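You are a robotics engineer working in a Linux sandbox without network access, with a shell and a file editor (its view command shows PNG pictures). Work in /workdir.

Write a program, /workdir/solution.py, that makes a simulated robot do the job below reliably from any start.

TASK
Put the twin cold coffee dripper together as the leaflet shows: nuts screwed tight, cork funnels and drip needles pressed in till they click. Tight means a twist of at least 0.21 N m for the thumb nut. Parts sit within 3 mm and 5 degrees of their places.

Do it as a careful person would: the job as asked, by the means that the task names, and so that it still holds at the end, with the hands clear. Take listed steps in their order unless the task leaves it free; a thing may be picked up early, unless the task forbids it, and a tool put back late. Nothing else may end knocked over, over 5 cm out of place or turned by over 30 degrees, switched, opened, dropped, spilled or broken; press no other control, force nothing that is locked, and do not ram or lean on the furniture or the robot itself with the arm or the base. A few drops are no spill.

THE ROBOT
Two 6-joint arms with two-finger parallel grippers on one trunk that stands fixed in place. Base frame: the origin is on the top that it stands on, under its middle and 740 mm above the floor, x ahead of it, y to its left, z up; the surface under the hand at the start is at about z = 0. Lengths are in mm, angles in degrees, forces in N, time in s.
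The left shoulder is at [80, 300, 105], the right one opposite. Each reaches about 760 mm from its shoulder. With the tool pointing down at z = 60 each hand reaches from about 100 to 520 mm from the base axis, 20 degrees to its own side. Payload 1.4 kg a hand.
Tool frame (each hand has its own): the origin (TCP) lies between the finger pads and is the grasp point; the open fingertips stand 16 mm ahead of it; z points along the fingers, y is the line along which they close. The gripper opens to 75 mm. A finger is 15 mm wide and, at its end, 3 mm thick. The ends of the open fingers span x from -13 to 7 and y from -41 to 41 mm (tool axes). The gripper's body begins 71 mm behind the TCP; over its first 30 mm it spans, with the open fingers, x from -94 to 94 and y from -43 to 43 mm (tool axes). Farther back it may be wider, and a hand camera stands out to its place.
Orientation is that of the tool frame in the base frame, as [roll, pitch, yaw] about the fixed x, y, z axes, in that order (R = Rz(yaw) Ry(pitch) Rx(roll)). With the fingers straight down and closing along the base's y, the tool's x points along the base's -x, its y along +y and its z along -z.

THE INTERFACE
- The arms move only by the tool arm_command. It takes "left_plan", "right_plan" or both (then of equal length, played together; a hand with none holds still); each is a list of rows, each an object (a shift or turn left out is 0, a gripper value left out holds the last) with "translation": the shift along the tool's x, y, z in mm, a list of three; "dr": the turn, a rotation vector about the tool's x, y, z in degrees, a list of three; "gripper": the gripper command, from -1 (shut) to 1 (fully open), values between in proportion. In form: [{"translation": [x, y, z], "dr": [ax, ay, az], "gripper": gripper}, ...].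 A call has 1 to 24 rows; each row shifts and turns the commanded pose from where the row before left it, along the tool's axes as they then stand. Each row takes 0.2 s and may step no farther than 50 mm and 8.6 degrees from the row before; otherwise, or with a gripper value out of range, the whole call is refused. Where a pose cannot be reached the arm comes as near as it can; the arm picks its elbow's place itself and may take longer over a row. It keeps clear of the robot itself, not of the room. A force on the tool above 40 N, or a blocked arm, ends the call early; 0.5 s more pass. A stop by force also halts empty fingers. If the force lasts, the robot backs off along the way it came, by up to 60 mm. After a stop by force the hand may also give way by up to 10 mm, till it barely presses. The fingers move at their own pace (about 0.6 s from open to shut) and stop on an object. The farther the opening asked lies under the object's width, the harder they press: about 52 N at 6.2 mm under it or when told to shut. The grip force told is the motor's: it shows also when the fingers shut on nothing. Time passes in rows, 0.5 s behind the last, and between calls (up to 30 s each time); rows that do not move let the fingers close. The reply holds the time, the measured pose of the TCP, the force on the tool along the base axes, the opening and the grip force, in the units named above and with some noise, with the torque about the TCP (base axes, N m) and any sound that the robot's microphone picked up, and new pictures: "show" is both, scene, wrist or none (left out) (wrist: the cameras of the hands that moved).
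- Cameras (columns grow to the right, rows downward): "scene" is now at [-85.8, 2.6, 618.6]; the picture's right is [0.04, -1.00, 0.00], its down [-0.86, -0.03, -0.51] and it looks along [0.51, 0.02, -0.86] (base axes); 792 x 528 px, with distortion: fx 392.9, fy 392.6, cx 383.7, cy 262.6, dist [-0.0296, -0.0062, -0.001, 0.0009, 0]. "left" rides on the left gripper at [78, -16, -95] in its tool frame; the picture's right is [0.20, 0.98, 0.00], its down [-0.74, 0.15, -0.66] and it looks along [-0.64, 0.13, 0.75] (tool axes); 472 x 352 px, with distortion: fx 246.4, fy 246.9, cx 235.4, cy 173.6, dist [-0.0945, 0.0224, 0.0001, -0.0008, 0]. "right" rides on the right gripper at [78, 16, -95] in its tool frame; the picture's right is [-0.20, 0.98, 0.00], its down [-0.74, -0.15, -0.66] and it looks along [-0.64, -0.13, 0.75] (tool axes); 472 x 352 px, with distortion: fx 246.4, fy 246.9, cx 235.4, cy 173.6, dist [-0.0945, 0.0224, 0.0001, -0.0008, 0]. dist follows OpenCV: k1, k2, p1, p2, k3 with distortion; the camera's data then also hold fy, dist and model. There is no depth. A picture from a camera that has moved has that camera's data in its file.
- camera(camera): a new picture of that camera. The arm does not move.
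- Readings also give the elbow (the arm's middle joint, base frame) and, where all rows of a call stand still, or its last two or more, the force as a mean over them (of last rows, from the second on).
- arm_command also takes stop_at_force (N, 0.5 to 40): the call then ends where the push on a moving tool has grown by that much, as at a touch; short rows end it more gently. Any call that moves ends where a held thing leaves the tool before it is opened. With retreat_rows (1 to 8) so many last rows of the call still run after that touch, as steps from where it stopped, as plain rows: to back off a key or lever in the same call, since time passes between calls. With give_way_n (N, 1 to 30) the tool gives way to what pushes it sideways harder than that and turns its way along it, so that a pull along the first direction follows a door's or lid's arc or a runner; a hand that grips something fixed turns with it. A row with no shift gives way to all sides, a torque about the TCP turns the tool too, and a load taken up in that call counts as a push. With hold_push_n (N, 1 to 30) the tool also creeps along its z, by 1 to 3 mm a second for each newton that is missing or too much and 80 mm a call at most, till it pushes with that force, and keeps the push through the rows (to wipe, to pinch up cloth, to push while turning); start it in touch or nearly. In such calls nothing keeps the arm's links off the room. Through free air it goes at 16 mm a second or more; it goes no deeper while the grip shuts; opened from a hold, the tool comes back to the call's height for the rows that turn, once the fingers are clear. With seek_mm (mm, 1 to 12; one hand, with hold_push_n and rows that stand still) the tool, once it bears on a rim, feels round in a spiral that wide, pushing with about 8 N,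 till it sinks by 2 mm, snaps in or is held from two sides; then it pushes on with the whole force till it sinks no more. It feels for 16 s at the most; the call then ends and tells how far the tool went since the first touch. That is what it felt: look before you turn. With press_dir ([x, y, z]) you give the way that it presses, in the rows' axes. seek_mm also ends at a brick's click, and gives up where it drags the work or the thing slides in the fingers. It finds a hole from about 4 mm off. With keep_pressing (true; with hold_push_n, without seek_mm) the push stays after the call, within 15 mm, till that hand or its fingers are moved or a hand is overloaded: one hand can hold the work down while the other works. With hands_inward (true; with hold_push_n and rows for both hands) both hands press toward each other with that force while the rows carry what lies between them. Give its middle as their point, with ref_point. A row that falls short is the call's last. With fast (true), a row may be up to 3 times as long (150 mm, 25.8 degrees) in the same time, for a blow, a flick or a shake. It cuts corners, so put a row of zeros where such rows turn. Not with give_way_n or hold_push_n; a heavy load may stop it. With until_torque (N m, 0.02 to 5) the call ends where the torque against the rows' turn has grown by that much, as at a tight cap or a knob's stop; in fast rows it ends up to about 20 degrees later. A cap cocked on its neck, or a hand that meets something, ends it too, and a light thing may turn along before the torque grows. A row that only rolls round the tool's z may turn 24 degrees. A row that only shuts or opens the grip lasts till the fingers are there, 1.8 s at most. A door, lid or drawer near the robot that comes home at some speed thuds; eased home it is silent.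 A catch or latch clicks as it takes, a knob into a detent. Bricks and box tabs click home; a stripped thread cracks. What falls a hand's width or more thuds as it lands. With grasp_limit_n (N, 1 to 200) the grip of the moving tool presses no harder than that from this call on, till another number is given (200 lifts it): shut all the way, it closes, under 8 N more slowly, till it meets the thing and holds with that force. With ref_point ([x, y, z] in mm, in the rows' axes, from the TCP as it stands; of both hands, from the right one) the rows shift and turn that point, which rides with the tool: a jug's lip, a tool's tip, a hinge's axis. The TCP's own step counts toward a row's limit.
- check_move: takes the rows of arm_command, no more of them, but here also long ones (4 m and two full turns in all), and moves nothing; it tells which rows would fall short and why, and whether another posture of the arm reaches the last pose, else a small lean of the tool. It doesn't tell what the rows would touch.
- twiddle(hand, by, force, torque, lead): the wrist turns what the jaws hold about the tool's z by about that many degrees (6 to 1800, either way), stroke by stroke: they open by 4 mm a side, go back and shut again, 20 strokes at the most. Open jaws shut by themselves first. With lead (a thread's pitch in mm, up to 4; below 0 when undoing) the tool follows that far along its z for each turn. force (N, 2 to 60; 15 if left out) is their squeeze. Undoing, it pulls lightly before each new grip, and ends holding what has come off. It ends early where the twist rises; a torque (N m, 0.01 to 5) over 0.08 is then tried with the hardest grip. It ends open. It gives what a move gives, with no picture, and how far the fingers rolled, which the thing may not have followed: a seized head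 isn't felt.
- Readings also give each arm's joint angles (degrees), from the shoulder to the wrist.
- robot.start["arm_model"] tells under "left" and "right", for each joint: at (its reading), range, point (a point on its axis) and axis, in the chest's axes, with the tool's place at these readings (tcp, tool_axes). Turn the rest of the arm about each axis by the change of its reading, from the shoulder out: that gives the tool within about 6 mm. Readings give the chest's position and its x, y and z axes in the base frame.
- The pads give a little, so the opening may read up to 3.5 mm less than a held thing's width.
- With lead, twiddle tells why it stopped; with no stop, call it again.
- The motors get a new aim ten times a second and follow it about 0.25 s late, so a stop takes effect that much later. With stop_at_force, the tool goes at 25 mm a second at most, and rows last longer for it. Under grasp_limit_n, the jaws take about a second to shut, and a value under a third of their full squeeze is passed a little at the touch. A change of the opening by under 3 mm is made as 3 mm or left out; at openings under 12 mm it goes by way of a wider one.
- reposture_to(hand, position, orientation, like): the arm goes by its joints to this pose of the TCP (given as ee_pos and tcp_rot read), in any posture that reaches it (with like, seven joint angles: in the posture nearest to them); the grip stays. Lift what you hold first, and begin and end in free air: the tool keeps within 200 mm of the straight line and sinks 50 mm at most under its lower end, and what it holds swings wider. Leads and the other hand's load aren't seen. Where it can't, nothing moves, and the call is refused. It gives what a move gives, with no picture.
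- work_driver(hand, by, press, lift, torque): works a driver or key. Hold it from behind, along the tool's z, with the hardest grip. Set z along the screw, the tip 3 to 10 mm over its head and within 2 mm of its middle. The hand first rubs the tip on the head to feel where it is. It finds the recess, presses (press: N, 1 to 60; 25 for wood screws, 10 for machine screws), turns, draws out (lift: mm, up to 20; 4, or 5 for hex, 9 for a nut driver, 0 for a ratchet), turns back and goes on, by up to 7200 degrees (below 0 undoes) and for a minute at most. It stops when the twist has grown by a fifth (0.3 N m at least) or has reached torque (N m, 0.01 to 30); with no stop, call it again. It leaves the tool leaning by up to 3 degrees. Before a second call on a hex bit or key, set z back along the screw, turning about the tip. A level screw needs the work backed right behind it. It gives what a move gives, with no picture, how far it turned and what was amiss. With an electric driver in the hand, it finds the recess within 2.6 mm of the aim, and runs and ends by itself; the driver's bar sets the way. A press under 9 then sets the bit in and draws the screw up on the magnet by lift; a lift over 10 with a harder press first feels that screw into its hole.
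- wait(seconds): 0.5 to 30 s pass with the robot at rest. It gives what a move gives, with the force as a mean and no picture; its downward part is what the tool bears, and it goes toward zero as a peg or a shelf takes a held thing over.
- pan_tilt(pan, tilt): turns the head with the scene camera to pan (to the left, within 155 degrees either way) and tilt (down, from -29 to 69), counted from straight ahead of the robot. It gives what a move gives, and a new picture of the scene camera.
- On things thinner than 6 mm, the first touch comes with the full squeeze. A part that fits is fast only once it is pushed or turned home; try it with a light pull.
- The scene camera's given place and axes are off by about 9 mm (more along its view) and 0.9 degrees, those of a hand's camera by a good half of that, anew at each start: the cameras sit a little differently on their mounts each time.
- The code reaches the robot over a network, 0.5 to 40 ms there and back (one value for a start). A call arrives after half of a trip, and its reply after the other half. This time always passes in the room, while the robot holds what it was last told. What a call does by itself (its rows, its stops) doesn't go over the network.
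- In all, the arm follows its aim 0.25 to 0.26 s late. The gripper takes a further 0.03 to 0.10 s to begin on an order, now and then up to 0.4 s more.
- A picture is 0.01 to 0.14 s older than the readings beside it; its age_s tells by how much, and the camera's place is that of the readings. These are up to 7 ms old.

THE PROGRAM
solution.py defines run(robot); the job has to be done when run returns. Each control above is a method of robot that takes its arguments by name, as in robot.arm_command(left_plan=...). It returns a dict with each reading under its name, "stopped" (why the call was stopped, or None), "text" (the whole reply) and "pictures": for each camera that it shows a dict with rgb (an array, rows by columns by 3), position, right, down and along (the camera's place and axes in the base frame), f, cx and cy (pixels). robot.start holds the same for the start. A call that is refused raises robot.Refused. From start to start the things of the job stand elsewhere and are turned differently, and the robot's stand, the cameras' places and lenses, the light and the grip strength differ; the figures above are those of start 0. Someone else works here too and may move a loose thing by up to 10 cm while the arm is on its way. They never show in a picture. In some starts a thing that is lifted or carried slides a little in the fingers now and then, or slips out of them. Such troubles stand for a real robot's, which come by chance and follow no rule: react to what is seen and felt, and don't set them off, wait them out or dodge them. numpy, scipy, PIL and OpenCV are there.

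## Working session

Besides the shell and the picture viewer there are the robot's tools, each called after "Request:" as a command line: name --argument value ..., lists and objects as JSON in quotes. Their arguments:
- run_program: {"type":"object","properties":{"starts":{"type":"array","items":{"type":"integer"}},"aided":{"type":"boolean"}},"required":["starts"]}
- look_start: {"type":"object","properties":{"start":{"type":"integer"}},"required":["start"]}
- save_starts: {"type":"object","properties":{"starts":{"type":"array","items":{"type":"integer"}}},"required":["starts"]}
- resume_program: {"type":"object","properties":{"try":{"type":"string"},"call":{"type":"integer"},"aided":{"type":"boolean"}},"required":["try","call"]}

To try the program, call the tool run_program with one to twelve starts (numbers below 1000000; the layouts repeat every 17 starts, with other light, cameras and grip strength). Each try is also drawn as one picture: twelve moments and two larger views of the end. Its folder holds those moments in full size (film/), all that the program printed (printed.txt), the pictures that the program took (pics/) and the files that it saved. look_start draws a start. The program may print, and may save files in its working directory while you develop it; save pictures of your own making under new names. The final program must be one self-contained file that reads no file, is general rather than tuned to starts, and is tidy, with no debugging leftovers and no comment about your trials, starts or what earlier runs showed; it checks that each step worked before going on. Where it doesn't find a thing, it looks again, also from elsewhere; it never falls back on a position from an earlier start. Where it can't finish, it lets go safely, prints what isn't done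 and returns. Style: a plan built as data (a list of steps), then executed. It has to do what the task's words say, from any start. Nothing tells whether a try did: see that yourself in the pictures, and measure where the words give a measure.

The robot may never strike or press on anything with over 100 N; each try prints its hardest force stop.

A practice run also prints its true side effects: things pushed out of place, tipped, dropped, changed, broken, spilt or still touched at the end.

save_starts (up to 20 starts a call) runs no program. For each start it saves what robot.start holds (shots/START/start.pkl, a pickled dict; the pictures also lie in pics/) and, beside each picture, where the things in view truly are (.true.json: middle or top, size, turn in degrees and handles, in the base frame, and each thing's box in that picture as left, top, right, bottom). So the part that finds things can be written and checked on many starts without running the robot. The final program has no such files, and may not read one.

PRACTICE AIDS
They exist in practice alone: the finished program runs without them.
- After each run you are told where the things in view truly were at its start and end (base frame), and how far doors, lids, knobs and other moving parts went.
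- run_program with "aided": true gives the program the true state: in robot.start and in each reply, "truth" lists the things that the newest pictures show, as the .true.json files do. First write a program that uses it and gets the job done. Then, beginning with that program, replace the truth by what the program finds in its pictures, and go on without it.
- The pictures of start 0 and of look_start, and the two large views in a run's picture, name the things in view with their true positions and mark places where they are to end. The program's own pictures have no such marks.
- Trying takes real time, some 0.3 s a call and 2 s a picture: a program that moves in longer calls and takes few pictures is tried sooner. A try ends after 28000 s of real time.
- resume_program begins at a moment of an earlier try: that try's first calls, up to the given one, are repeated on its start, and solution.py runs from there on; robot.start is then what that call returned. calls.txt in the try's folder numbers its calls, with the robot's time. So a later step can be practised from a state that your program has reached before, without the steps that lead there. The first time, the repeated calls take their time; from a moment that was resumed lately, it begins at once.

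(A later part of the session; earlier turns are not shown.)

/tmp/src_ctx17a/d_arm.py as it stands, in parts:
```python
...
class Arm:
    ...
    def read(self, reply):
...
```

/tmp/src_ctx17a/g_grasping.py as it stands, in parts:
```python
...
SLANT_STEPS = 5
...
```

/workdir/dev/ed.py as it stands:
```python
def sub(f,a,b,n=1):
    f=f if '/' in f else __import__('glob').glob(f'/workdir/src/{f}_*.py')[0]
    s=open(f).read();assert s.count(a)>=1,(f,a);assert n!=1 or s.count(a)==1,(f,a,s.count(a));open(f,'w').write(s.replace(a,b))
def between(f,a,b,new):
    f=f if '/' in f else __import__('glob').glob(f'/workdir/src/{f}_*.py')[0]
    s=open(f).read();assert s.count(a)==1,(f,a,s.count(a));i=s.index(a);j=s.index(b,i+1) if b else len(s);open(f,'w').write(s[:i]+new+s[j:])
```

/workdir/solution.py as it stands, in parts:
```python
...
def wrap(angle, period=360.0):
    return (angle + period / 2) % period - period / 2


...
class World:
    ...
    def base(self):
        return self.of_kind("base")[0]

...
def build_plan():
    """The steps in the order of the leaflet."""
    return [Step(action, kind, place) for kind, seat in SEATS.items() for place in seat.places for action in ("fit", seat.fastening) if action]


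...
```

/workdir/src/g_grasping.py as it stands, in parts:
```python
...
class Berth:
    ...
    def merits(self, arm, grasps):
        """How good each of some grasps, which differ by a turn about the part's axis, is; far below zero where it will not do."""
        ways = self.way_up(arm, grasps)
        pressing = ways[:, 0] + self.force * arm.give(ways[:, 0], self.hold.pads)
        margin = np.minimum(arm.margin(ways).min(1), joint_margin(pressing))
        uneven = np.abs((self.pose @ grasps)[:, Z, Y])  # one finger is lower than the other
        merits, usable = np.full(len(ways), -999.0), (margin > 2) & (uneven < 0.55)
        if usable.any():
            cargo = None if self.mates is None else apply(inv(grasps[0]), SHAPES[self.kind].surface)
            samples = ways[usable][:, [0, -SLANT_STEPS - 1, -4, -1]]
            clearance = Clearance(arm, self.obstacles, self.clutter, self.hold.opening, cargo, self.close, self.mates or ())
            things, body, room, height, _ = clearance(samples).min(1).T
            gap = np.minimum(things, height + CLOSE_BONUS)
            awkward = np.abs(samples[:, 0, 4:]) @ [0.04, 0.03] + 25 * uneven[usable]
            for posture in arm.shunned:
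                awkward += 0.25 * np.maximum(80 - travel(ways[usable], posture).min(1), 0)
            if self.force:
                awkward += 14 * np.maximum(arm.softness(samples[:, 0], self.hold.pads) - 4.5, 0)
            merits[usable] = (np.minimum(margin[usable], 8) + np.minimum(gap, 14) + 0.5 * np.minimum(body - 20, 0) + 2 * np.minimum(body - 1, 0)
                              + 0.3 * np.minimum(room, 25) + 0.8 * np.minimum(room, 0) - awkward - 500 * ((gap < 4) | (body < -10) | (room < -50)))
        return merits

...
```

```bash
cd /workdir; cat dev/sim_plan3.py; cat src/i_workplace.py
```

```text
exec(open('/workdir/dev/st.py').read())
# plan all carries of recent runs without moving
for run in sys.argv[1:]:
    job,_=load(states(run)[0]);w=job.world;out=[];t0=time.time()
    for step in build_plan():
        if step.action=='press':
            b=job.fastening_berth(step);c=best_carry([b],b,job.arms);out.append(f'P:{c.merit:.0f}/{180-tilt_of(c.grasp):.0f}' if c.arm else 'P:FAIL')
        if step.action=='tighten':
            job.turned={};a,g,s=job.best_stroke(job.fastening_berth(step));out.append(f'T:{s:.0f}')
        if step.action!='fit': continue
        for hop in range(4):
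            src,seat=job.sources(step.kind),job.seat_berth(step)
            try: c=job.next_carry(src,seat)
            except Trouble as e: out.append(f'{step.kind}:FAIL');c=None;th=src[0].close[0];break
            th=c.source.close[0]
            if c.arm is not job.arm: job.arms.reverse()
            if c.target is seat: break
            out.append(f'{step.kind}:STAGE({c.merit:.0f})');th.pose=c.target.pose
        if c: out.append(f'{step.kind[:2]}:{c.merit:.0f}/{180-tilt_of(c.grasp):.0f}')
        if step.kind=='shelf': w.things.append(Thing('shelf rest',th.pose@shift(z=-12)))
        th.pose=job.seat_pose(step);w.fitted[step.key]=th
    print(run[-2:],round(time.time()-t0),' '.join(out),flush=True)


# ---------------------------------------------------------------------------
# Getting about, and looking around
# ---------------------------------------------------------------------------
CAMERA_DOUBT = [2, 2, 2, 0.3, 0.3, 0.3]  # how far off a calibrated camera may still be
BORNE_OUT = 0.85  # the share of its usual credit that an examined part needs


class Workplace:
    """The robot at its table. One arm works at a time; the other is parked behind its shoulder."""

    def __init__(self, robot):
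        self.robot, self.world = robot, World()
        self.arms = [Arm(robot, name) for name in SIDES]
        self.head = Head(robot, self.arms)

    @property
    def arm(self):
        return self.arms[0]

    def use(self, arm):
        if arm is not self.arm:
            self.park()
            self.arms.reverse()

    def park(self):
        self.go(PARKED[self.arm.side], rest=0)

    def clearance(self, arm, opening=FULL_OPENING):
        cargo = apply(arm.grip, arm.load.shape.surface) if arm.load else None
        return Clearance(arm, self.world.things, self.world.clutter, arm.opening if arm.load else max(opening, arm.opening), cargo)

    def go(self, posture, opening=None, **options):
        """Take the arm to a posture by a free way, halting briefly at each corner."""
        route = find_route(self.arm.aim, within_range(posture), self.clearance(self.arm, opening or 0))
        DEV("route", len(route), posture)
        self.arm.bias = np.zeros(6)
        return self.arm.follow(np.repeat(route, 2, 0)[:-1], opening, **options)

    def go_and_look(self, posture, opening=None):
        return self.arm.view(self.go(posture, opening, rest=2, show="wrist"))

    def viewpoint(self, arm, target, distance, postures=(), eyes=()):
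        """The best posture from which a hand's camera sees a place, and its merit; unlike some postures, and away from some eyes."""
        grids = np.meshgrid(np.arange(0, 360, 20.0), [20.0, 35.0, 50.0, 65.0, 80.0], np.arange(0, 360, 30.0), [0.0, 50.0, 100.0])
        azimuth, elevation, roll, further = (grid.ravel() for grid in grids)
        cameras = shift(*target) @ turn(Z, azimuth) @ turn(Y, 90 + elevation)
        sights = cameras[:, :3, 2].copy()
        cameras[:, :3, 3] -= (distance + further)[:, None] * sights
        cameras = cameras @ turn(Z, roll) @ turn(X, -15)
        joints = arm.joints_for(cameras @ inv(arm.mount))
        merits = 0.5 * elevation - 0.03 * travel(joints, arm.aim) - 0.4 * further
        if len(postures):
            merits += 0.6 * np.min([np.minimum(norm((joints - other)[:, 3:], axis=1), 70) for other in postures], 0)
        if len(eyes):
            merits += 70 * np.min([np.minimum(norm(sights - (target - eye) / norm(target - eye), axis=1), 0.8) for eye in eyes], 0)
        usable, clearance = np.flatnonzero((arm.margin(joints) > 4) & (elevation > 30 - 0.1 * target[2])), self.clearance(arm)
        for k in usable[np.argsort(-merits[usable])]:
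            hidden = any(thing.hides(target[None], cameras[k, :3, 3])[0] for thing in self.world.things + ROBOT_BODY
                         if thing.distance(target) > 0)
            if not hidden and (clearance(joints[k]) > TRAVEL_ROOM + 15).all():
                return merits[k], joints[k]
        return NO_MERIT, None

    def look_at(self, target, distance, earlier=()):
        """A picture of a place by the hand that is better placed for it, from another side than earlier ones; None where there is none."""
        options = [(*self.viewpoint(arm, target, distance, eyes=[view.eye for view in earlier]), arm) for arm in self.arms]
        merit, posture, arm = max(options, key=lambda option: option[0] + 12 * (option[2] is self.arm))
        if posture is not None:
            self.use(arm)
            return self.go_and_look(posture, FULL_OPENING)

    def look_from_head(self, target):
        self.park()
        view = self.head.look(np.degrees(np.arctan2(target[1], target[0] + 40)))
        locate_camera(view, self.world.things, self.world.base.foot, CAMERA_DOUBT)
        return view

    def survey(self):
        """Find out where things are, and where the hands and cameras truly are."""
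        world = self.world
        for arm in self.arms:
            mounted = arm.find_camera_mount(self.robot.start)
            arm.resync()
            arm.follow([np.r_[arm.aim[0], TRAVEL_POSTURE[1:]], np.r_[90 * arm.side, TRAVEL_POSTURE[1:]], PARKED[arm.side]], FULL_OPENING)
            if not mounted:
                arm.find_camera_mount(self.robot.camera(camera=arm.name))
        overview, views = self.find_fixtures()
        world.find_missing(overview)
        fit_together([overview], world.things, [self.head], (3, 2, 1.5))
        for view in views:
            if view is not overview:
                view.pose = self.head.camera(view.reading)
                locate_camera(view, world.things, world.base.foot, CAMERA_DOUBT)
                world.find_missing(view)
        world.overviews = views
        world.map_clutter()
        DEV("view", "overview", overview, world.things, world.things)
        close_ups = []
        for arm in sorted(self.arms, key=lambda arm: arm.side * world.base.foot[1]):
            self.use(arm)
            close_ups += self.calibration_views()
        fit_together([overview] + close_ups, world.things, [self.head, *self.arms], (4, 3, 2, 2, 1.5, 1.5))
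        for view in views:
            if view is not overview:
                locate_camera(view, world.things, world.base.foot, CAMERA_DOUBT)
        for view in close_ups:
            DEV("view", "calibration", view, world.things, world.things)
            world.find_missing(view)
        self.search(views + close_ups)
        world.map_clutter()
        world.surveyed = {thing.kind: thing.pose for thing in world.things if thing.kind in FIXTURES}
        DEV("world", self)

    def find_fixtures(self):
        """Look over the table till the fixtures are found. Returns the view that showed the last of them, and its like."""
        pan, first_tilt = self.robot.start["head pan, tilt"]
        for tilt, least in (first_tilt, 0.5), (52, 0.44), (60, 0.34):
            views = [self.head.look(pan + aside, tilt) for aside in (0, -35, 35)]
            for view, depth in product(views, (0, -16, 16, -32, 32)):  # by which the camera may be off along its view
                if not self.world.things:
                    self.head.errors[Z] = depth
                elif depth:
                    continue
                view.pose = self.head.camera(view.reading)
                if self.world.find_fixtures(view, least):
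                    return view, views
        raise Trouble("the base, the shelf and the racks are not all to be seen")

    def calibration_views(self):
        """Calibrate the arm at work on three views of the base from different sides."""
        arm, things, target = self.arm, self.world.things, self.world.base.foot + 20 * UP
        views, tried = [], []
        for distance in (340, 300, 260, 320, 280, 340):
            _, posture = self.viewpoint(arm, target, distance, tried)
            if posture is None:
                continue
            tried.append(posture)
            view = self.go_and_look(posture)
            locate_camera(view, things, target, [9, 9, 6, 1.5, 1.5, 1.5] if views else [26, 26, 14, 4, 4, 4])
            DEV("calibration", arm.name, overall_agreement(view, things, things))
            if overall_agreement(view, things, things) > 0.3:
                views.append(view)
                calibrate(arm, views)
            if len(views) == 3:
                return views
        raise Trouble(f"the {arm.name} hand's camera does not make out the base")

    def search(self, views=()):
        """Look around for the missing parts; if one has been lost, there first, and also for fallen ones."""
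        world, views, tried, doubted = self.world, list(views), [], []
        for number in range(16):
            missing = world.missing(SEATS)
            if not missing:
                break
            if world.lost_at is not None and number == 1:
                view = self.look_from_head(world.lost_at)
            else:
                place = world.lost_at if world.lost_at is not None and number == 0 else world.next_look(missing, views, tried)
                tried.append(np.r_[place[:2], world.level_at(place) + 15])
                DEV("search", missing, tried[-1])
                view = self.look_at(tried[-1], 230, views[-2:])
            if view:
                views.append(view)
                world.find_missing(view)
                DEV("view", "search", view, world.things, world.things)
                for kind in world.missing(SEATS) if world.lost_at is not None else ():
                    self.follow_up(world.find_fallen(view, kind), doubted)
        world.searched = True

    def follow_up(self, finds, doubted):
        """Examine the likeliest of some finds that have not been doubted before, and keep the first that is borne out."""
        for _ in range(2):
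            glimpse, find = next((item for item in finds if all(norm(item[1].middle - place) > 20 for place in doubted)), (0, None))
            if find:
                doubted.append(find.middle)
                try:
                    seen, credit = self.examine(find)
                except Trouble:
                    continue
                if max(credit, 1.1 * np.sqrt(max(credit, 0) * glimpse)) > BORNE_OUT:
                    return self.world.things.append(seen)
                if credit > 0.6:
                    self.world.hints.append((credit, seen, self.arm.camera(self.arm.joints)[:3, 3]))

    def examine(self, thing):
        """A copy of a part as pictures from two sides show it, and its credit as a share of that which makes a find sure."""
        others, views = [other for other in self.world.things if other is not thing], []
        top = np.r_[thing.middle[:2], apply(thing.pose, thing.shape.surface)[:, 2].max() - 2]
        for _ in range(2):
            view = self.look_at(top, 150 + 0.6 * thing.shape.extent, views)
            if view:
                locate_camera(view, others, top, CAMERA_DOUBT)
                views.append(view)
        if not views:
            raise Trouble(f"neither hand's camera gets a view of the {thing.kind}")
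        fallen_nut = thing.kind == "nut" and thing not in self.world.things
        seen = fit_freely(views, stance_by_outline(views, thing, others) if fallen_nut else thing, others)
        credit = overall_credit(views, seen, others)
        DEV("examined", thing.kind, thing.middle, seen.middle, tilt_of(seen.pose), credit)
        DEV("truth", self.arm, seen)
        [DEV("view", "examine", view, [seen], others) for view in views]
        return seen, credit / sure(thing.kind)
```

```bash
cd /workdir; export OMP_NUM_THREADS=1 OPENBLAS_NUM_THREADS=1; R1=$(ls -d runs/065_* | sed 's#runs/##' | grep -v start83 | tr '\n' ' '); R2=$(ls -d runs/060_* | sed 's#runs/##' | tr '\n' ' '); (python3 dev/sim_plan3.py $R1 > /tmp/p_old1.txt & python3 dev/sim_plan3.py $R2 > /tmp/p_old2.txt; wait)
python3 - <<'EOF'
exec(open('/workdir/dev/ed.py').read())
sub('g','samples = ways[usable][:, [0, -SLANT_STEPS - 1, -4, -1]]','samples = ways[usable][:, [0, *range(-SLANT_STEPS - 1, 0)]]')
EOF
(python3 dev/sim_plan3.py $R1 > /tmp/p_new1.txt & python3 dev/sim_plan3.py $R2 > /tmp/p_new2.txt; wait)
python3 - <<'EOF'
for k in '12':
    for a,b in zip(open(f'/tmp/p_old{k}.txt'),open(f'/tmp/p_new{k}.txt')):
        a,b=a.split(),b.split()
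        print(a[0],a[1],b[1],[(x,y) for x,y in zip(a[2:],b[2:]) if x!=y] if len(a)==len(b) else ' '.join(a)+'\n'+' '.join(b))
EOF
```

```text
77 4 6 []
78 4 6 [('li:34/42', 'li:28/42')]
79 5 7 []
80 4 6 []
81 4 6 [('li:46/42', 'li:44/42')]
82 5 7 []
84 7 10 []
87 5 7 []
88 4 9 []
67 6 11 [('lid:STAGE(43)', 'lid:STAGE(44)')]
68 7 11 []
69 5 7 []
70 5 8 []
71 4 6 []
72 4 5 []
73 4 8 []
74 5 7 []Traceback (most recent call last):
  File "/workdir/dev/sim_plan3.py", line 13, in <module>
    try: c=job.next_carry(src,seat)
           ~~~~~~~~~~~~~~^^^^^^^^^^
  File "/workdir/src/j_job.py", line 133, in next_carry
    kind, hold, thing = seat.kind, sources[0].hold, sources[0].close[0]
                                   ~~~~~~~^^^
IndexError: list index out of range
Traceback (most recent call last):
  File "/workdir/dev/sim_plan3.py", line 13, in <module>
    try: c=job.next_carry(src,seat)
           ~~~~~~~~~~~~~~^^^^^^^^^^
  File "/workdir/src/j_job.py", line 133, in next_carry
    kind, hold, thing = seat.kind, sources[0].hold, sources[0].close[0]
                                   ~~~~~~~^^^
IndexError: list index out of range
```

```bash
cd /workdir; cat dev/build.py; python3 dev/build.py final; wc solution.py; python3 - <<'EOF'
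import ast,re,collections
s=open('/workdir/solution.py').read();t=ast.parse(s)
words=collections.Counter(re.findall(r'[A-Za-z_]\w*',s))
for n in ast.walk(t):
    if isinstance(n,(ast.FunctionDef,ast.ClassDef)) and words[n.name]<2 and not n.name.startswith('__'): print('unused def',n.name)
    if isinstance(n,ast.FunctionDef):
        st={x.id for x in ast.walk(n) if isinstance(x,ast.Name) and isinstance(x.ctx,ast.Store)}|{a.arg for a in n.args.args}
        ld={x.id for x in ast.walk(n) if isinstance(x,ast.Name) and isinstance(x.ctx,ast.Load)}
        u=st-ld-{'_','self'}
        if u: print('unused local',n.name,u)
for n in t.body:
    if isinstance(n,ast.Assign):
        for x in ast.walk(n.targets[0]):
            if isinstance(x,ast.Name) and words[x.id]<2: print('unused const',x.id)
    if isinstance(n,(ast.Import,ast.ImportFrom)):
        for a in n.names:
            if words[(a.asname or a.name)]<2: print('unused import',a.name)
print(max(len(l) for l in s.splitlines()), sum(len(l)>140 for l in s.splitlines()))
EOF
grep -n "open(\|DEV\|truth\|print(" solution.py; sed -n 1,40p solution.py; cat src/z_main.py
```

```text
import glob,sys
out=''.join(open(f).read() for f in sorted(glob.glob('/workdir/src/[a-z]_*.py')))
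if 'final' in sys.argv: out=''.join(l for l in out.splitlines(True) if 'DEV(' not in l)
else: out+='\n\n'+open('/workdir/dev/harness.py').read()
open('/workdir/solution.py','w').write(out);compile(out,'solution.py','exec');print(len(out.split('\n')),'lines')
2545 lines
  2544  16059 132905 solution.py
unused def wrap
unused local find {'score'}
unused local lines {'eye'}
unused local edges {'eye', 'spacing'}
unused local near {'reach'}
unused local look_at {'merit'}
unused const CLUTTER
unused const HAND_HEIGHT
150 9
2542:        print(f"Stopped, because {trouble}. Not done: {', '.join(map(str, plan))}.")
from contextlib import suppress
from copy import copy
from dataclasses import dataclass, field, replace
from itertools import product

import cv2
import numpy as np
from scipy import ndimage
from scipy.optimize import least_squares
from scipy.spatial.transform import Rotation

# ---------------------------------------------------------------------------
# Poses: 4 x 4 matrices, lengths in mm, angles in degrees
# ---------------------------------------------------------------------------
X, Y, Z = 0, 1, 2
UP = np.array([0.0, 0.0, 1.0])
norm = np.linalg.norm
inv = np.linalg.inv


def turn(axis, angle):
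    """Rotation about a coordinate axis; an array of angles gives a stack of poses."""
    angle = np.radians(angle)
    pose = np.zeros(np.shape(angle) + (4, 4))
    i, j = (axis + 1) % 3, (axis + 2) % 3
    pose[..., axis, axis] = pose[..., 3, 3] = 1
    pose[..., i, i] = pose[..., j, j] = np.cos(angle)
    pose[..., j, i] = np.sin(angle)
    pose[..., i, j] = -np.sin(angle)
    return pose


def shift(x=0.0, y=0.0, z=0.0):
    pose = np.eye(4)
    pose[:3, 3] = x, y, z
    return pose


def nudge(step, about=(0.0, 0.0, 0.0)):
    """Motion made of a shift (step[:3]) and a rotation vector (step[3:]) about a point."""


def run(robot):
    job, plan = Job(robot), build_plan()
    try:
        job.survey()
        while plan:
            job.attempt(plan[0])
            plan.pop(0)
    except Exception as trouble:
        print(f"Stopped, because {trouble}. Not done: {', '.join(map(str, plan))}.")
    if job.world.clutter:
        job.withdraw()
```

```bash
cd /workdir; grep -n "wrap(" src/* dev/harness.py dev/st.py dev/final.py dev/sum.py dev/inhand_data.py | head; grep -n -A3 "^def wrap" src/a_geometry.py; grep -n "score" src/e_finding.py src/f_survey.py | head -20; awk 'length>140{print FILENAME": "FNR}' src/* | head -30
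```

```text
src/a_geometry.py:77:def wrap(angle, period=360.0):
77:def wrap(angle, period=360.0):
78-    return (angle + period / 2) % period - period / 2
79-
80-
src/e_finding.py:48:    """The best place in each tile of the picture for a thing in one stance, as (score, pose)."""
src/e_finding.py:61:        scores = view.alignment(points + (spots - middle)[:, None], view.normals(points, directions)).mean(1) * np.sqrt(colour[here])
src/e_finding.py:62:        found.append((scores.max(), shift(*spots[scores.argmax()]) @ stance))
src/e_finding.py:122:    for score, pose in sorted(found, key=lambda item: -item[0]):
src/f_survey.py:208:            DEV("fixture", kind, [(score, thing.foot) for score, thing in finds])
src/b_shapes.py: 180
src/e_finding.py: 99
src/e_finding.py: 225
src/f_survey.py: 225
src/f_survey.py: 283
src/g_grasping.py: 120
src/g_grasping.py: 121
src/g_grasping.py: 158
src/h_plan.py: 58
src/h_plan.py: 79
src/j_job.py: 164
```

```bash
cd /workdir; python3 - <<'EOF'
exec(open('/workdir/dev/ed.py').read())
sub('a','''def wrap(angle, period=360.0):
    return (angle + period / 2) % period - period / 2


''','')
sub('a','from contextlib import suppress','''"""Puts the twin cold coffee dripper together.

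The robot first finds the fixtures and the parts by fitting their known shapes to the edges in its pictures, and
calibrates its arms on the dripper's base. It then works through a list of steps that follows the leaflet. Each step
is checked (by the fingers' opening, a picture, a click or the twist at the wrist) and is tried anew if it has failed.
"""
from contextlib import suppress''')
sub('e','for score, pose in sorted(found, key=lambda item: -item[0]):','for _, pose in sorted(found, key=lambda item: -item[0]):')
sub('i','merit, posture, arm = max(options','_, posture, arm = max(options')
EOF
cp -r src /tmp/src_ctx18a; python3 dev/build.py final; python3 -c "
import solution; print(len(solution.build_plan()))"
```

```text
2547 lines
25
```

Request:
run_program --starts '[89,90,91,92,93,94,95,96,97,98]'

```text
start 89: the program ran to its end; ended at 1153 s after 534 calls; force stops 0; side effects: none; picture: runs/066_start89/film.png
truly, at the start (base frame, mm): dripper shelf middle [245.0, -80.0, 17.0], turned -90.0 degrees; dripper leg middle [490.0, -30.0, 76.0], turned -90.0 degrees; coffee flask middle [274.0, 268.0, 36.0], turned 177.0 degrees; grounds cup middle [497.0, 208.0, 34.0], turned -56.0 degrees; mesh filter middle [482.0, 76.0, 30.0], turned -47.0 degrees; water tank middle [660.0, 225.0, 48.0], turned 151.0 degrees; tank lid middle [389.0, 198.0, 8.0], turned 87.0 degrees; dripper leg middle [490.0, -130.0, 76.0], turned -90.0 degrees; coffee flask middle [167.0, -215.0, 36.0], turned 7.0 degrees; grounds cup middle [380.0, -333.0, 34.0], turned -174.0 degrees; mesh filter middle [668.0, -372.0, 30.0], turned 4.0 degrees; water tank middle [479.0, -393.0, 48.0], turned 137.0 degrees; tank lid middle [482.0, -277.0, 8.0], turned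 91.0 degrees; cork funnel middle [147.0, 57.0, 8.0], turned -114.0 degrees; thumb nut middle [148.0, 136.0, 8.0], turned -143.0 degrees; drip needle middle [230.0, -267.0, 52.0], turned 90.0 degrees
truly, at the end (base frame, mm): dripper shelf middle [370.0, -80.0, 131.0], turned -90.0 degrees; dripper leg middle [370.0, -195.0, 80.0], turned -90.0 degrees; coffee flask middle [370.0, -129.0, 55.0], turned 108.0 degrees; grounds cup middle [371.0, -130.0, 152.0], turned -145.0 degrees; water tank middle [371.0, -129.0, 226.0], turned 91.0 degrees; tank lid middle [371.0, -128.0, 275.0], turned 39.0 degrees; dripper leg middle [370.0, 35.0, 80.0], turned -90.0 degrees; coffee flask middle [371.0, -31.0, 55.0], turned 37.0 degrees; grounds cup middle [370.0, -30.0, 152.0], turned -124.0 degrees; water tank middle [370.0, -29.0, 226.0], turned -162.0 degrees; tank lid middle [370.0, -29.0, 275.0], turned 121.0 degrees; cork funnel middle [371.0, -31.0, 92.0], turned -96.0 degrees; thumb nut middle [370.0, 35.0, 144.0], turned -175.0 degrees; drip needle middle [370.0, -29.0, 256.0], turned 110.0 degrees; cork funnel middle [370.0, -129.0, 92.0], turned -149.0 degrees; thumb nut middle [370.0, -195.0, 144.0], turned 36.0 degrees

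start 90: the program ran to its end; ended at 1096 s after 541 calls; force stops 0; side effects: none; picture: runs/066_start90/film.png
truly, at the start (base frame, mm): dripper shelf middle [245.0, 270.0, 17.0], turned -90.0 degrees; dripper leg middle [490.0, 320.0, 76.0], turned -90.0 degrees; coffee flask middle [131.0, 473.0, 36.0], turned -120.0 degrees; grounds cup middle [317.0, 470.0, 34.0], turned 31.0 degrees; mesh filter middle [567.0, 651.0, 30.0], turned -126.0 degrees; water tank middle [486.0, 585.0, 48.0], turned -97.0 degrees; tank lid middle [406.0, 470.0, 8.0], turned -89.0 degrees; dripper leg middle [490.0, 220.0, 76.0], turned -90.0 degrees; coffee flask middle [359.0, -44.0, 36.0], turned 30.0 degrees; grounds cup middle [387.0, 54.0, 34.0], turned 128.0 degrees; mesh filter middle [299.0, 46.0, 30.0], turned -25.0 degrees; water tank middle [588.0, -4.0, 48.0], turned -177.0 degrees; tank lid middle [480.0, 44.0, 8.0], turned 106.0 degrees; cork funnel middle [275.0, 566.0, 8.0], turned -76.0 degrees; thumb nut middle [489.0, 483.0, 8.0], turned 27.0 degrees; drip needle middle [230.0, 83.0, 52.0], turned 90.0 degrees
truly, at the end (base frame, mm): dripper shelf middle [371.0, 270.0, 131.0], turned -90.0 degrees; dripper leg middle [370.0, 385.0, 80.0], turned -90.0 degrees; coffee flask middle [369.0, 321.0, 55.0], turned -179.0 degrees; grounds cup middle [372.0, 319.0, 152.0], turned 49.0 degrees; water tank middle [372.0, 319.0, 226.0], turned 171.0 degrees; tank lid middle [371.0, 219.0, 275.0], turned -66.0 degrees; dripper leg middle [370.0, 155.0, 80.0], turned -91.0 degrees; coffee flask middle [371.0, 220.0, 55.0], turned 10.0 degrees; grounds cup middle [371.0, 219.0, 152.0], turned 127.0 degrees; water tank middle [372.0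, 219.0, 226.0], turned 164.0 degrees; tank lid middle [372.0, 318.0, 275.0], turned 126.0 degrees; cork funnel middle [369.0, 321.0, 92.0], turned 125.0 degrees; thumb nut middle [370.0, 155.0, 144.0], turned -7.0 degrees; drip needle middle [372.0, 319.0, 256.0], turned 133.0 degrees; cork funnel middle [371.0, 220.0, 92.0], turned 96.0 degrees; thumb nut middle [370.0, 385.0, 144.0], turned 96.0 degrees

start 91: the program ran to its end; ended at 1063 s after 515 calls; force stops 0; side effects: none; picture: runs/066_start91/film.png
truly, at the start (base frame, mm): dripper shelf middle [245.0, -230.0, 17.0], turned -90.0 degrees; dripper leg middle [490.0, -180.0, 76.0], turned -90.0 degrees; coffee flask middle [292.0, 150.0, 36.0], turned -19.0 degrees; grounds cup middle [287.0, 54.0, 34.0], turned 3.0 degrees; mesh filter middle [122.0, -179.0, 30.0], turned -45.0 degrees; water tank middle [461.0, 97.0, 48.0], turned 34.0 degrees; tank lid middle [436.0, -18.0, 8.0], turned 61.0 degrees; dripper leg middle [490.0, -280.0, 76.0], turned -90.0 degrees; coffee flask middle [103.0, -520.0, 36.0], turned 21.0 degrees; grounds cup middle [463.0, -528.0, 34.0], turned 37.0 degrees; mesh filter middle [488.0, -447.0, 30.0], turned 82.0 degrees; water tank middle [633.0, -538.0, 48.0], turned -132.0 degrees; tank lid middle [487.0, -371.0, 8.0], turned 97.0 degrees; cork funnel middle [145.0, 115.0, 8.0], turned -126.0 degrees; thumb nut middle [157.0, -28.0, 8.0], turned 179.0 degrees; drip needle middle [230.0, -417.0, 52.0], turned 90.0 degrees
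truly, at the end (base frame, mm): dripper shelf middle [370.0, -230.0, 131.0], turned -89.0 degrees; dripper leg middle [370.0, -345.0, 80.0], turned -90.0 degrees; coffee flask middle [371.0, -279.0, 55.0], turned -50.0 degrees; grounds cup middle [371.0, -280.0, 152.0], turned -56.0 degrees; mesh filter middle [371.0, -280.0, 170.0], turned -85.0 degrees; water tank middle [370.0, -181.0, 226.0], turned -47.0 degrees; tank lid middle [370.0, -181.0, 275.0], turned 100.0 degrees; dripper leg middle [370.0, -115.0, 80.0], turned -90.0 degrees; coffee flask middle [371.0, -180.0, 55.0], turned 108.0 degrees; grounds cup middle [369.0, -181.0, 152.0], turned 87.0 degrees; mesh filter middle [369.0, -182.0, 170.0], turned 112.0 degrees; water tank middle [372.0, -279.0, 226.0], turned -131.0 degrees; tank lid middle [372.0, -279.0, 275.0], turned 35.0 degrees; cork funnel middle [371.0, -180.0, 92.0], turned 162.0 degrees; thumb nut middle [370.0, -115.0, 144.0], turned 117.0 degrees; drip needle middle [372.0, -279.0, 256.0], turned 147.0 degrees

start 92: the program ran to its end; ended at 1147 s after 544 calls; force stops 0; side effects: none; picture: runs/066_start92/film.png
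truly, at the start (base frame, mm): dripper shelf middle [245.0, 170.0, 17.0], turned -90.0 degrees; dripper leg middle [490.0, 220.0, 76.0], turned -90.0 degrees; coffee flask middle [111.0, 459.0, 36.0], turned 148.0 degrees; grounds cup middle [402.0, 452.0, 34.0], turned -92.0 degrees; mesh filter middle [487.0, 507.0, 30.0], turned 83.0 degrees; water tank middle [610.0, 484.0, 48.0], turned 108.0 degrees; tank lid middle [248.0, 519.0, 8.0], turned -70.0 degrees; dripper leg middle [490.0, 120.0, 76.0], turned -90.0 degrees; coffee flask middle [310.0, -138.0, 36.0], turned 141.0 degrees; grounds cup middle [160.0, -147.0, 34.0], turned 167.0 degrees; mesh filter middle [467.0, -51.0, 30.0], turned 96.0 degrees; water tank middle [540.0, -157.0, 48.0], turned 34.0 degrees; tank lid middle [475.0, 33.0, 8.0], turned 93.0 degrees; cork funnel middle [363.0, 374.0, 8.0], turned 101.0 degrees; thumb nut middle [157.0, 307.0, 8.0], turned 148.0 degrees; drip needle middle [230.0, -17.0, 52.0], turned 90.0 degrees
truly, at the end (base frame, mm): dripper shelf middle [370.0, 170.0, 131.0], turned -89.0 degrees; dripper leg middle [370.0, 55.0, 80.0], turned -90.0 degrees; coffee flask middle [371.0, 220.0, 55.0], turned 74.0 degrees; grounds cup middle [371.0, 120.0, 152.0], turned -162.0 degrees; water tank middle [372.0, 121.0, 226.0], turned 94.0 degrees; tank lid middle [371.0, 220.0, 275.0], turned -124.0 degrees; dripper leg middle [370.0, 285.0, 80.0], turned -91.0 degrees; coffee flask middle [371.0, 119.0, 55.0], turned -160.0 degrees; grounds cup middle [370.0, 220.0, 152.0], turned -103.0 degrees; water tank middle [371.0, 221.0, 226.0], turned 63.0 degrees; tank lid middle [372.0, 121.0, 275.0], turned 63.0 degrees; cork funnel middle [371.0, 220.0, 92.0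], turned 100.0 degrees; thumb nut middle [370.0, 55.0, 144.0], turned 146.0 degrees; drip needle middle [371.0, 221.0, 256.0], turned 145.0 degrees; cork funnel middle [371.0, 119.0, 92.0], turned -55.0 degrees; thumb nut middle [370.0, 285.0, 144.0], turned -27.0 degrees

start 93: the program ran to its end; ended at 1138 s after 531 calls; force stops 0; side effects: none; picture: runs/066_start93/film.png
truly, at the start (base frame, mm): dripper shelf middle [245.0, 70.0, 17.0], turned -90.0 degrees; dripper leg middle [490.0, 120.0, 76.0], turned -90.0 degrees; coffee flask middle [494.0, 335.0, 36.0], turned -150.0 degrees; grounds cup middle [478.0, 220.0, 34.0], turned -31.0 degrees; water tank middle [340.0, 349.0, 48.0], turned -116.0 degrees; tank lid middle [607.0, 354.0, 8.0], turned -65.0 degrees; dripper leg middle [490.0, 20.0, 76.0], turned -90.0 degrees; coffee flask middle [320.0, -175.0, 36.0], turned -175.0 degrees; grounds cup middle [159.0, 2.0, 34.0], turned -91.0 degrees; mesh filter middle [625.0, -208.0, 30.0], turned 83.0 degrees; water tank middle [73.0, -97.0, 48.0], turned 117.0 degrees; tank lid middle [445.0, -148.0, 8.0], turned 92.0 degrees; thumb nut middle [66.0, 131.0, 8.0], turned -29.0 degrees; drip needle middle [230.0, -117.0, 52.0], turned 90.0 degrees; cork funnel middle [488.0, -245.0, 8.0], turned 125.0 degrees; thumb nut middle [172.0, 68.0, 8.0], turned -61.0 degrees
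truly, at the end (base frame, mm): dripper shelf middle [370.0, 71.0, 131.0], turned -90.0 degrees; dripper leg middle [370.0, 185.0, 80.0], turned -90.0 degrees; coffee flask middle [371.0, 120.0, 55.0], turned 151.0 degrees; grounds cup middle [371.0, 121.0, 152.0], turned -41.0 degrees; water tank middle [371.0, 122.0, 226.0], turned -156.0 degrees; tank lid middle [372.0, 21.0, 275.0], turned -76.0 degrees; dripper leg middle [370.0, -45.0, 80.0], turned -91.0 degrees; coffee flask middle [371.0, 20.0, 55.0], turned -176.0 degrees; grounds cup middle [370.0, 21.0, 152.0], turned -61.0 degrees; water tank middle [371.0, 21.0, 226.0], turned -132.0 degrees; tank lid middle [372.0, 122.0, 275.0], turned 73.0 degrees; cork funnel middle [371.0, 120.0, 92.0], turned -93.0 degrees; thumb nut middle [370.0, -45.0, 144.0], turned 177.0 degrees; drip needle middle [371.0, 122.0, 256.0], turned 128.0 degrees; cork funnel middle [371.0, 20.0, 92.0], turned 144.0 degrees; thumb nut middle [370.0, 185.0, 144.0], turned -124.0 degrees

start 94: the program ran to its end; ended at 1024 s after 486 calls; force stops 0; side effects: none; picture: runs/066_start94/film.png
truly, at the start (base frame, mm): dripper shelf middle [245.0, 270.0, 17.0], turned -90.0 degrees; dripper leg middle [490.0, 320.0, 76.0], turned -90.0 degrees; coffee flask middle [485.0, 500.0, 36.0], turned -78.0 degrees; grounds cup middle [130.0, 560.0, 34.0], turned 94.0 degrees; mesh filter middle [490.0, 402.0, 30.0], turned 72.0 degrees; water tank middle [337.0, 571.0, 48.0], turned -70.0 degrees; tank lid middle [628.0, 606.0, 8.0], turned -56.0 degrees; dripper leg middle [490.0, 220.0, 76.0], turned -90.0 degrees; coffee flask middle [313.0, 47.0, 36.0], turned 12.0 degrees; grounds cup middle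 [587.0, 3.0, 34.0], turned -97.0 degrees; mesh filter middle [472.0, 146.0, 30.0], turned 153.0 degrees; water tank middle [494.0, -27.0, 48.0], turned -59.0 degrees; tank lid middle [464.0, 66.0, 8.0], turned 7.0 degrees; cork funnel middle [325.0, 473.0, 8.0], turned 128.0 degrees; thumb nut middle [218.0, 483.0, 8.0], turned -111.0 degrees; drip needle middle [230.0, 83.0, 52.0], turned 90.0 degrees
truly, at the end (base frame, mm): dripper shelf middle [370.0, 270.0, 131.0], turned -90.0 degrees; dripper leg middle [370.0, 385.0, 80.0], turned -90.0 degrees; coffee flask middle [371.0, 321.0, 55.0], turned -137.0 degrees; grounds cup middle [371.0, 320.0, 152.0], turned 25.0 degrees; water tank middle [371.0, 321.0, 226.0], turned -108.0 degrees; tank lid middle [371.0, 220.0, 275.0], turned -77.0 degrees; dripper leg middle [370.0, 155.0, 80.0], turned -90.0 degrees; coffee flask middle [371.0, 220.0, 55.0], turned 43.0 degrees; grounds cup middle [371.0, 220.0, 152.0], turned -96.0 degrees; water tank middle [372.0, 220.0, 226.0], turned -28.0 degrees; tank lid middle [372.0, 320.0, 275.0], turned 27.0 degrees; cork funnel middle [371.0, 321.0, 92.0], turned 166.0 degrees; thumb nut middle [370.0, 385.0, 144.0], turned -163.0 degrees; drip needle middle [371.0, 321.0, 256.0], turned 159.0 degrees; cork funnel middle [371.0, 220.0, 92.0], turned 16.0 degrees; thumb nut middle [370.0, 155.0, 144.0], turned -154.0 degrees

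start 95: the program ran to its end; ended at 1065 s after 413 calls; force stops 0; side effects: none; picture: runs/066_start95/film.png
truly, at the start (base frame, mm): dripper shelf middle [245.0, 20.0, 17.0], turned -90.0 degrees; dripper leg middle [490.0, 70.0, 76.0], turned -90.0 degrees; coffee flask middle [260.0, 315.0, 36.0], turned -119.0 degrees; grounds cup middle [348.0, 271.0, 34.0], turned -67.0 degrees; mesh filter middle [131.0, 164.0, 30.0], turned -144.0 degrees; water tank middle [609.0, 327.0, 48.0], turned -33.0 degrees; tank lid middle [491.0, 266.0, 8.0], turned 89.0 degrees; dripper leg middle [490.0, -30.0, 76.0], turned -90.0 degrees; coffee flask middle [292.0, -273.0, 36.0], turned 155.0 degrees; grounds cup middle [382.0, -276.0, 34.0], turned 5.0 degrees; mesh filter middle [165.0, -211.0, 30.0], turned -17.0 degrees; water tank middle [498.0, -263.0, 48.0], turned 155.0 degrees; tank lid middle [639.0, -257.0, 8.0], turned -95.0 degrees; cork funnel middle [151.0, -7.0, 8.0], turned 86.0 degrees; thumb nut middle [186.0, 318.0, 8.0], turned -141.0 degrees; drip needle middle [230.0, -167.0, 52.0], turned 90.0 degrees
truly, at the end (base frame, mm): dripper shelf middle [370.0, 20.0, 131.0], turned -90.0 degrees; dripper leg middle [370.0, 135.0, 80.0], turned -91.0 degrees; coffee flask middle [371.0, -30.0, 55.0], turned 151.0 degrees; grounds cup middle [348.0, 271.0, 34.0], turned -67.0 degrees; mesh filter middle [131.0, 164.0, 30.0], turned -144.0 degrees; water tank middle [609.0, 327.0, 48.0], turned -33.0 degrees; tank lid middle [491.0, 266.0, 8.0], turned 89.0 degrees; dripper leg middle [370.0, -95.0, 80.0], turned -91.0 degrees; coffee flask middle [370.0, 69.0, 55.0], turned -165.0 degrees; grounds cup middle [287.0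, -255.0, 27.0], turned -145.0 degrees; mesh filter middle [165.0, -211.0, 30.0], turned -17.0 degrees; water tank middle [498.0, -263.0, 48.0], turned 155.0 degrees; tank lid middle [639.0, -257.0, 8.0], turned -95.0 degrees; cork funnel middle [370.0, 69.0, 92.0], turned 118.0 degrees; thumb nut middle [370.0, -95.0, 144.0], turned 74.0 degrees; drip needle middle [230.0, -167.0, 52.0], turned 90.0 degrees
Stopped, because the right arm fell short. Not done: fit the left cup, fit the right cup, fit the left filter, fit the right filter, fit the left tank, fit the right tank, fit the left needle, press the left needle, fit the right needle, press the right needle, fit the left lid, fit the right lid.

start 96: the program ran to its end; ended at 1195 s after 547 calls; force stops 0; side effects: none; picture: runs/066_start96/film.png
truly, at the start (base frame, mm): dripper shelf middle [245.0, -30.0, 17.0], turned -90.0 degrees; dripper leg middle [490.0, 20.0, 76.0], turned -90.0 degrees; coffee flask middle [279.0, 182.0, 36.0], turned 114.0 degrees; grounds cup middle [477.0, 263.0, 34.0], turned -100.0 degrees; mesh filter middle [117.0, 0.0, 30.0], turned -94.0 degrees; water tank middle [248.0, 361.0, 48.0], turned -39.0 degrees; tank lid middle [479.0, 155.0, 8.0], turned 102.0 degrees; dripper leg middle [490.0, -80.0, 76.0], turned -90.0 degrees; coffee flask middle [463.0, -242.0, 36.0], turned -105.0 degrees; grounds cup middle [49.0, -126.0, 34.0], turned -123.0 degrees; mesh filter middle [157.0, -202.0, 30.0], turned 9.0 degrees; water tank middle [519.0, -340.0, 48.0], turned -102.0 degrees; tank lid middle [390.0, -329.0, 8.0], turned -72.0 degrees; cork funnel middle [117.0, 117.0, 8.0], turned -144.0 degrees; thumb nut middle [412.0, 285.0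, 8.0], turned -70.0 degrees; drip needle middle [230.0, -217.0, 52.0], turned 90.0 degrees
truly, at the end (base frame, mm): dripper shelf middle [370.0, -30.0, 131.0], turned -89.0 degrees; dripper leg middle [370.0, -145.0, 80.0], turned -90.0 degrees; coffee flask middle [371.0, 20.0, 55.0], turned 104.0 degrees; grounds cup middle [370.0, 20.0, 152.0], turned -139.0 degrees; water tank middle [370.0, 19.0, 226.0], turned -108.0 degrees; tank lid middle [370.0, 18.0, 275.0], turned 83.0 degrees; dripper leg middle [370.0, 85.0, 80.0], turned -90.0 degrees; coffee flask middle [370.0, -81.0, 55.0], turned -115.0 degrees; grounds cup middle [371.0, -79.0, 152.0], turned -33.0 degrees; water tank middle [371.0, -79.0, 226.0], turned -51.0 degrees; tank lid middle [371.0, -78.0, 275.0], turned -32.0 degrees; cork funnel middle [371.0, 20.0, 92.0], turned 173.0 degrees; thumb nut middle [370.0, -145.0, 144.0], turned -93.0 degrees; drip needle middle [370.0, 19.0, 256.0], turned 120.0 degrees; cork funnel middle [370.0, -81.0, 92.0], turned 75.0 degrees; thumb nut middle [370.0, 85.0, 144.0], turned -168.0 degrees

start 97: the program ran to its end; ended at 1191 s after 563 calls; force stops 0; side effects: none; picture: runs/066_start97/film.png
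truly, at the start (base frame, mm): dripper shelf middle [245.0, 70.0, 17.0], turned -90.0 degrees; dripper leg middle [490.0, 120.0, 76.0], turned -90.0 degrees; coffee flask middle [532.0, 351.0, 36.0], turned -130.0 degrees; grounds cup middle [207.0, 459.0, 34.0], turned -34.0 degrees; mesh filter middle [406.0, 339.0, 30.0], turned -125.0 degrees; water tank middle [568.0, 444.0, 48.0], turned -60.0 degrees; tank lid middle [481.0, 196.0, 8.0], turned -70.0 degrees; dripper leg middle [490.0, 20.0, 76.0], turned -90.0 degrees; coffee flask middle [400.0, -132.0, 36.0], turned 75.0 degrees; grounds cup middle [508.0, -236.0, 34.0], turned -15.0 degrees; mesh filter middle [106.0, -88.0, 30.0], turned -176.0 degrees; water tank middle [414.0, -224.0, 48.0], turned 160.0 degrees; tank lid middle [159.0, -193.0, 8.0], turned 148.0 degrees; cork funnel middle [161.0, 258.0, 8.0], turned -64.0 degrees; thumb nut middle [158.0, 170.0, 8.0], turned 134.0 degrees; drip needle middle [230.0, -117.0, 52.0], turned 90.0 degrees
truly, at the end (base frame, mm): dripper shelf middle [370.0, 70.0, 131.0], turned -90.0 degrees; dripper leg middle [370.0, 185.0, 80.0], turned -90.0 degrees; coffee flask middle [371.0, 20.0, 55.0], turned 155.0 degrees; grounds cup middle [370.0, 119.0, 152.0], turned -126.0 degrees; water tank middle [371.0, 119.0, 226.0], turned -159.0 degrees; tank lid middle [372.0, 20.0, 275.0], turned -26.0 degrees; dripper leg middle [370.0, -45.0, 80.0], turned -90.0 degrees; coffee flask middle [370.0, 121.0, 55.0], turned 115.0 degrees; grounds cup middle [371.0, 20.0, 152.0], turned 48.0 degrees; water tank middle [372.0, 20.0, 226.0], turned -150.0 degrees; tank lid middle [371.0, 120.0, 275.0], turned -93.0 degrees; cork funnel middle [371.0, 20.0,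 92.0], turned -113.0 degrees; thumb nut middle [370.0, -45.0, 144.0], turned 163.0 degrees; drip needle middle [371.0, 119.0, 256.0], turned 129.0 degrees; cork funnel middle [370.0, 121.0, 92.0], turned 62.0 degrees; thumb nut middle [370.0, 185.0, 144.0], turned -164.0 degrees

start 98: the program ran to its end; ended at 983 s after 335 calls; force stops 0; side effects: none; picture: runs/066_start98/film.png
truly, at the start (base frame, mm): dripper shelf middle [245.0, 270.0, 17.0], turned -90.0 degrees; dripper leg middle [490.0, 320.0, 76.0], turned -90.0 degrees; coffee flask middle [191.0, 646.0, 36.0], turned -82.0 degrees; grounds cup middle [421.0, 526.0, 34.0], turned -170.0 degrees; mesh filter middle [296.0, 523.0, 30.0], turned -8.0 degrees; water tank middle [513.0, 605.0, 48.0], turned -169.0 degrees; tank lid middle [480.0, 399.0, 8.0], turned 105.0 degrees; dripper leg middle [490.0, 220.0, 76.0], turned -90.0 degrees; coffee flask middle [100.0, 83.0, 36.0], turned -38.0 degrees; grounds cup middle [136.0, 177.0, 34.0], turned 80.0 degrees; mesh filter middle [385.0, 53.0, 30.0], turned -177.0 degrees; water tank middle [607.0, -58.0, 48.0], turned 0.0 degrees; tank lid middle [505.0, -26.0, 8.0], turned -97.0 degrees; cork funnel middle [78.0, 484.0, 8.0], turned 118.0 degrees; thumb nut middle [156.0, 384.0, 8.0], turned 158.0 degrees; drip needle middle [230.0, 83.0, 52.0], turned 90.0 degrees
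truly, at the end (base frame, mm): dripper shelf middle [370.0, 271.0, 131.0], turned -89.0 degrees; dripper leg middle [370.0, 385.0, 80.0], turned -91.0 degrees; coffee flask middle [370.0, 320.0, 55.0], turned -151.0 degrees; grounds cup middle [449.0, 557.0, 27.0], turned 136.0 degrees; mesh filter middle [296.0, 523.0, 30.0], turned -8.0 degrees; water tank middle [513.0, 605.0, 48.0], turned -169.0 degrees; tank lid middle [480.0, 399.0, 8.0], turned 105.0 degrees; dripper leg middle [370.0, 155.0, 80.0], turned -91.0 degrees; coffee flask middle [370.0, 221.0, 55.0], turned 48.0 degrees; grounds cup middle [136.0, 177.0, 34.0], turned 80.0 degrees; mesh filter middle [385.0, 53.0, 30.0], turned -177.0 degrees; water tank middle [607.0, -58.0, 48.0], turned 0.0 degrees; tank lid middle [505.0, -26.0, 8.0], turned -97.0 degrees; cork funnel middle [370.0, 221.0, 92.0], turned 8.0 degrees; thumb nut middle [370.0, 155.0, 144.0], turned 35.0 degrees; drip needle middle [230.0, 83.0, 52.0], turned 90.0 degrees
Stopped, because neither hand can get at the cup. Not done: fit the left cup, fit the right cup, fit the left filter, fit the right filter, fit the left tank, fit the right tank, fit the left needle, press the left needle, fit the right needle, press the right needle, fit the left lid, fit the right lid.
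```

```bash
cd /workdir; ls runs/066_start95 runs/066_start95/film; ls runs/066_start95/pics | wc -l; tail -150 runs/066_start95/calls.txt | awk '{printf "%s:%s:%s ", $1,$2,substr($4,1,3)}'; echo; ls runs/066_start95/pics | grep png | tail -70 | tr '\n' ' '
```

```text
runs/066_start95:
calls.txt
film
film.png
pics
printed.txt
solution.py

runs/066_start95/film:
00_0s.png
01_29s.png
02_71s.png
03_122s.png
04_177s.png
05_250s.png
06_352s.png
07_484s.png
08_670s.png
09_783s.png
10_939s.png
11_1065s.png
214
264:610.0:arm 265:611.5:arm 266:612.6:arm 267:613.3:arm 268:614.9:arm 269:617.4:arm 270:620.8:arm 271:623.5:arm 272:624.8:arm 273:625.6:arm 274:627.3:arm 275:629.9:arm 276:633.8:arm 277:636.0:arm 278:637.8:arm 279:639.1:arm 280:640.5:arm 281:641.8:arm 282:643.1:arm 283:644.6:arm 284:645.4:arm 285:646.3:arm 286:647.8:arm 287:650.3:arm 288:656.4:arm 289:659.3:arm 290:664.8:arm 291:667.9:arm 292:670.0:arm 293:671.8:arm 294:672.5:arm 295:673.2:arm 296:676.5:arm 297:679.0:arm 298:682.4:arm 299:684.9:arm 300:688.2:arm 301:690.8:arm 302:694.1:arm 303:696.6:arm 304:699.9:arm 305:702.5:arm 306:705.8:arm 307:708.3:arm 308:711.6:arm 309:714.2:arm 310:717.5:arm 311:719.8:arm 312:723.1:arm 313:725.6:arm 314:729.0:arm 315:731.3:arm 316:734.6:arm 317:737.1:arm 318:740.5:arm 319:743.0:arm 320:746.3:arm 321:748.8:arm 322:752.1:arm 323:754.7:arm 324:758.0:arm 325:760.5:arm 326:763.4:arm 327:764.8:arm 328:765.9:arm 329:768.4:arm 330:770.5:arm 331:771.9:arm 332:773.2:arm 333:774.3:arm 334:775.6:arm 335:776.8:arm 336:777.9:arm 337:779.0:arm 338:781.5:arm 339:783.5:arm 340:784.6:arm 341:786.1:arm 342:788.6:arm 343:792.0:arm 344:794.4:arm 345:795.9:arm 346:796.6:arm 347:798.3:arm 348:801.0:arm 349:802.4:arm 350:803.2:rep 351:804.7:arm 352:810.6:arm 353:846.0:arm 354:848.5:arm 355:855.0:arm 356:858.6:arm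 357:864.2:arm 358:867.9:arm 359:873.5:arm 360:876.7:arm 361:883.7:arm 362:887.6:arm 363:889.4:pan 364:919.4:arm 365:924.9:arm 366:928.0:arm 367:932.8:arm 368:938.5:arm 369:945.1:arm 370:946.2:arm 371:954.9:arm 372:955.6:arm 373:979.6:arm 374:986.0:arm 375:993.5:arm 376:995.1:arm 377:1003.5:arm 378:1008.8:arm 379:1011.7:arm 380:1014.7:arm 381:1015.4:rep 382:1016.7:arm 383:1019.6:arm 384:1020.4:rep 385:1021.7:arm 386:1024.3:arm 387:1025.0:rep 388:1026.3:arm 389:1029.3:arm 390:1030.0:rep 391:1031.3:arm 392:1033.4:arm 393:1034.2:rep 394:1035.5:arm 395:1038.1:arm 396:1038.8:rep 397:1040.1:arm 398:1043.1:arm 399:1043.9:rep 400:1045.2:arm 401:1047.2:arm 402:1048.0:rep 403:1049.3:arm 404:1051.7:arm 405:1052.4:rep 406:1053.7:arm 407:1056.0:arm 408:1056.7:rep 409:1058.1:arm 410:1060.2:arm 411:1061.0:rep 412:1062.3:arm 413:1064.5:arm 
122_right.png 123_right.png 125_right.png 132_right.png 135_right.png 146_right.png 151_left.png 153_left.png 158_left.png 160_left.png 161_left.png 167_left.png 168_left.png 169_left.png 173_left.png 175_left.png 176_left.png 184_left.png 189_right.png 190_right.png 195_right.png 198_right.png 199_right.png 207_right.png 209_right.png 210_right.png 214_right.png 215_right.png 216_right.png 224_right.png 229_left.png 230_left.png 234_left.png 235_left.png 236_left.png 244_left.png 246_left.png 295_left.png 296_left.png 297_left.png 301_left.png 304_left.png 305_left.png 312_left.png 313_left.png 314_left.png 318_left.png 319_left.png 320_left.png 331_left.png 336_right.png 390_right.png 391_right.png 392_right.png 396_right.png 397_right.png 400_right.png 403_right.png 407_left.png 408_left.png 409_left.png 412_scene.png 415_right.png 416_right.png 417_right.png 420_right.png 422_right.png 423_right.png 424_right.png 427_right.png 
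```

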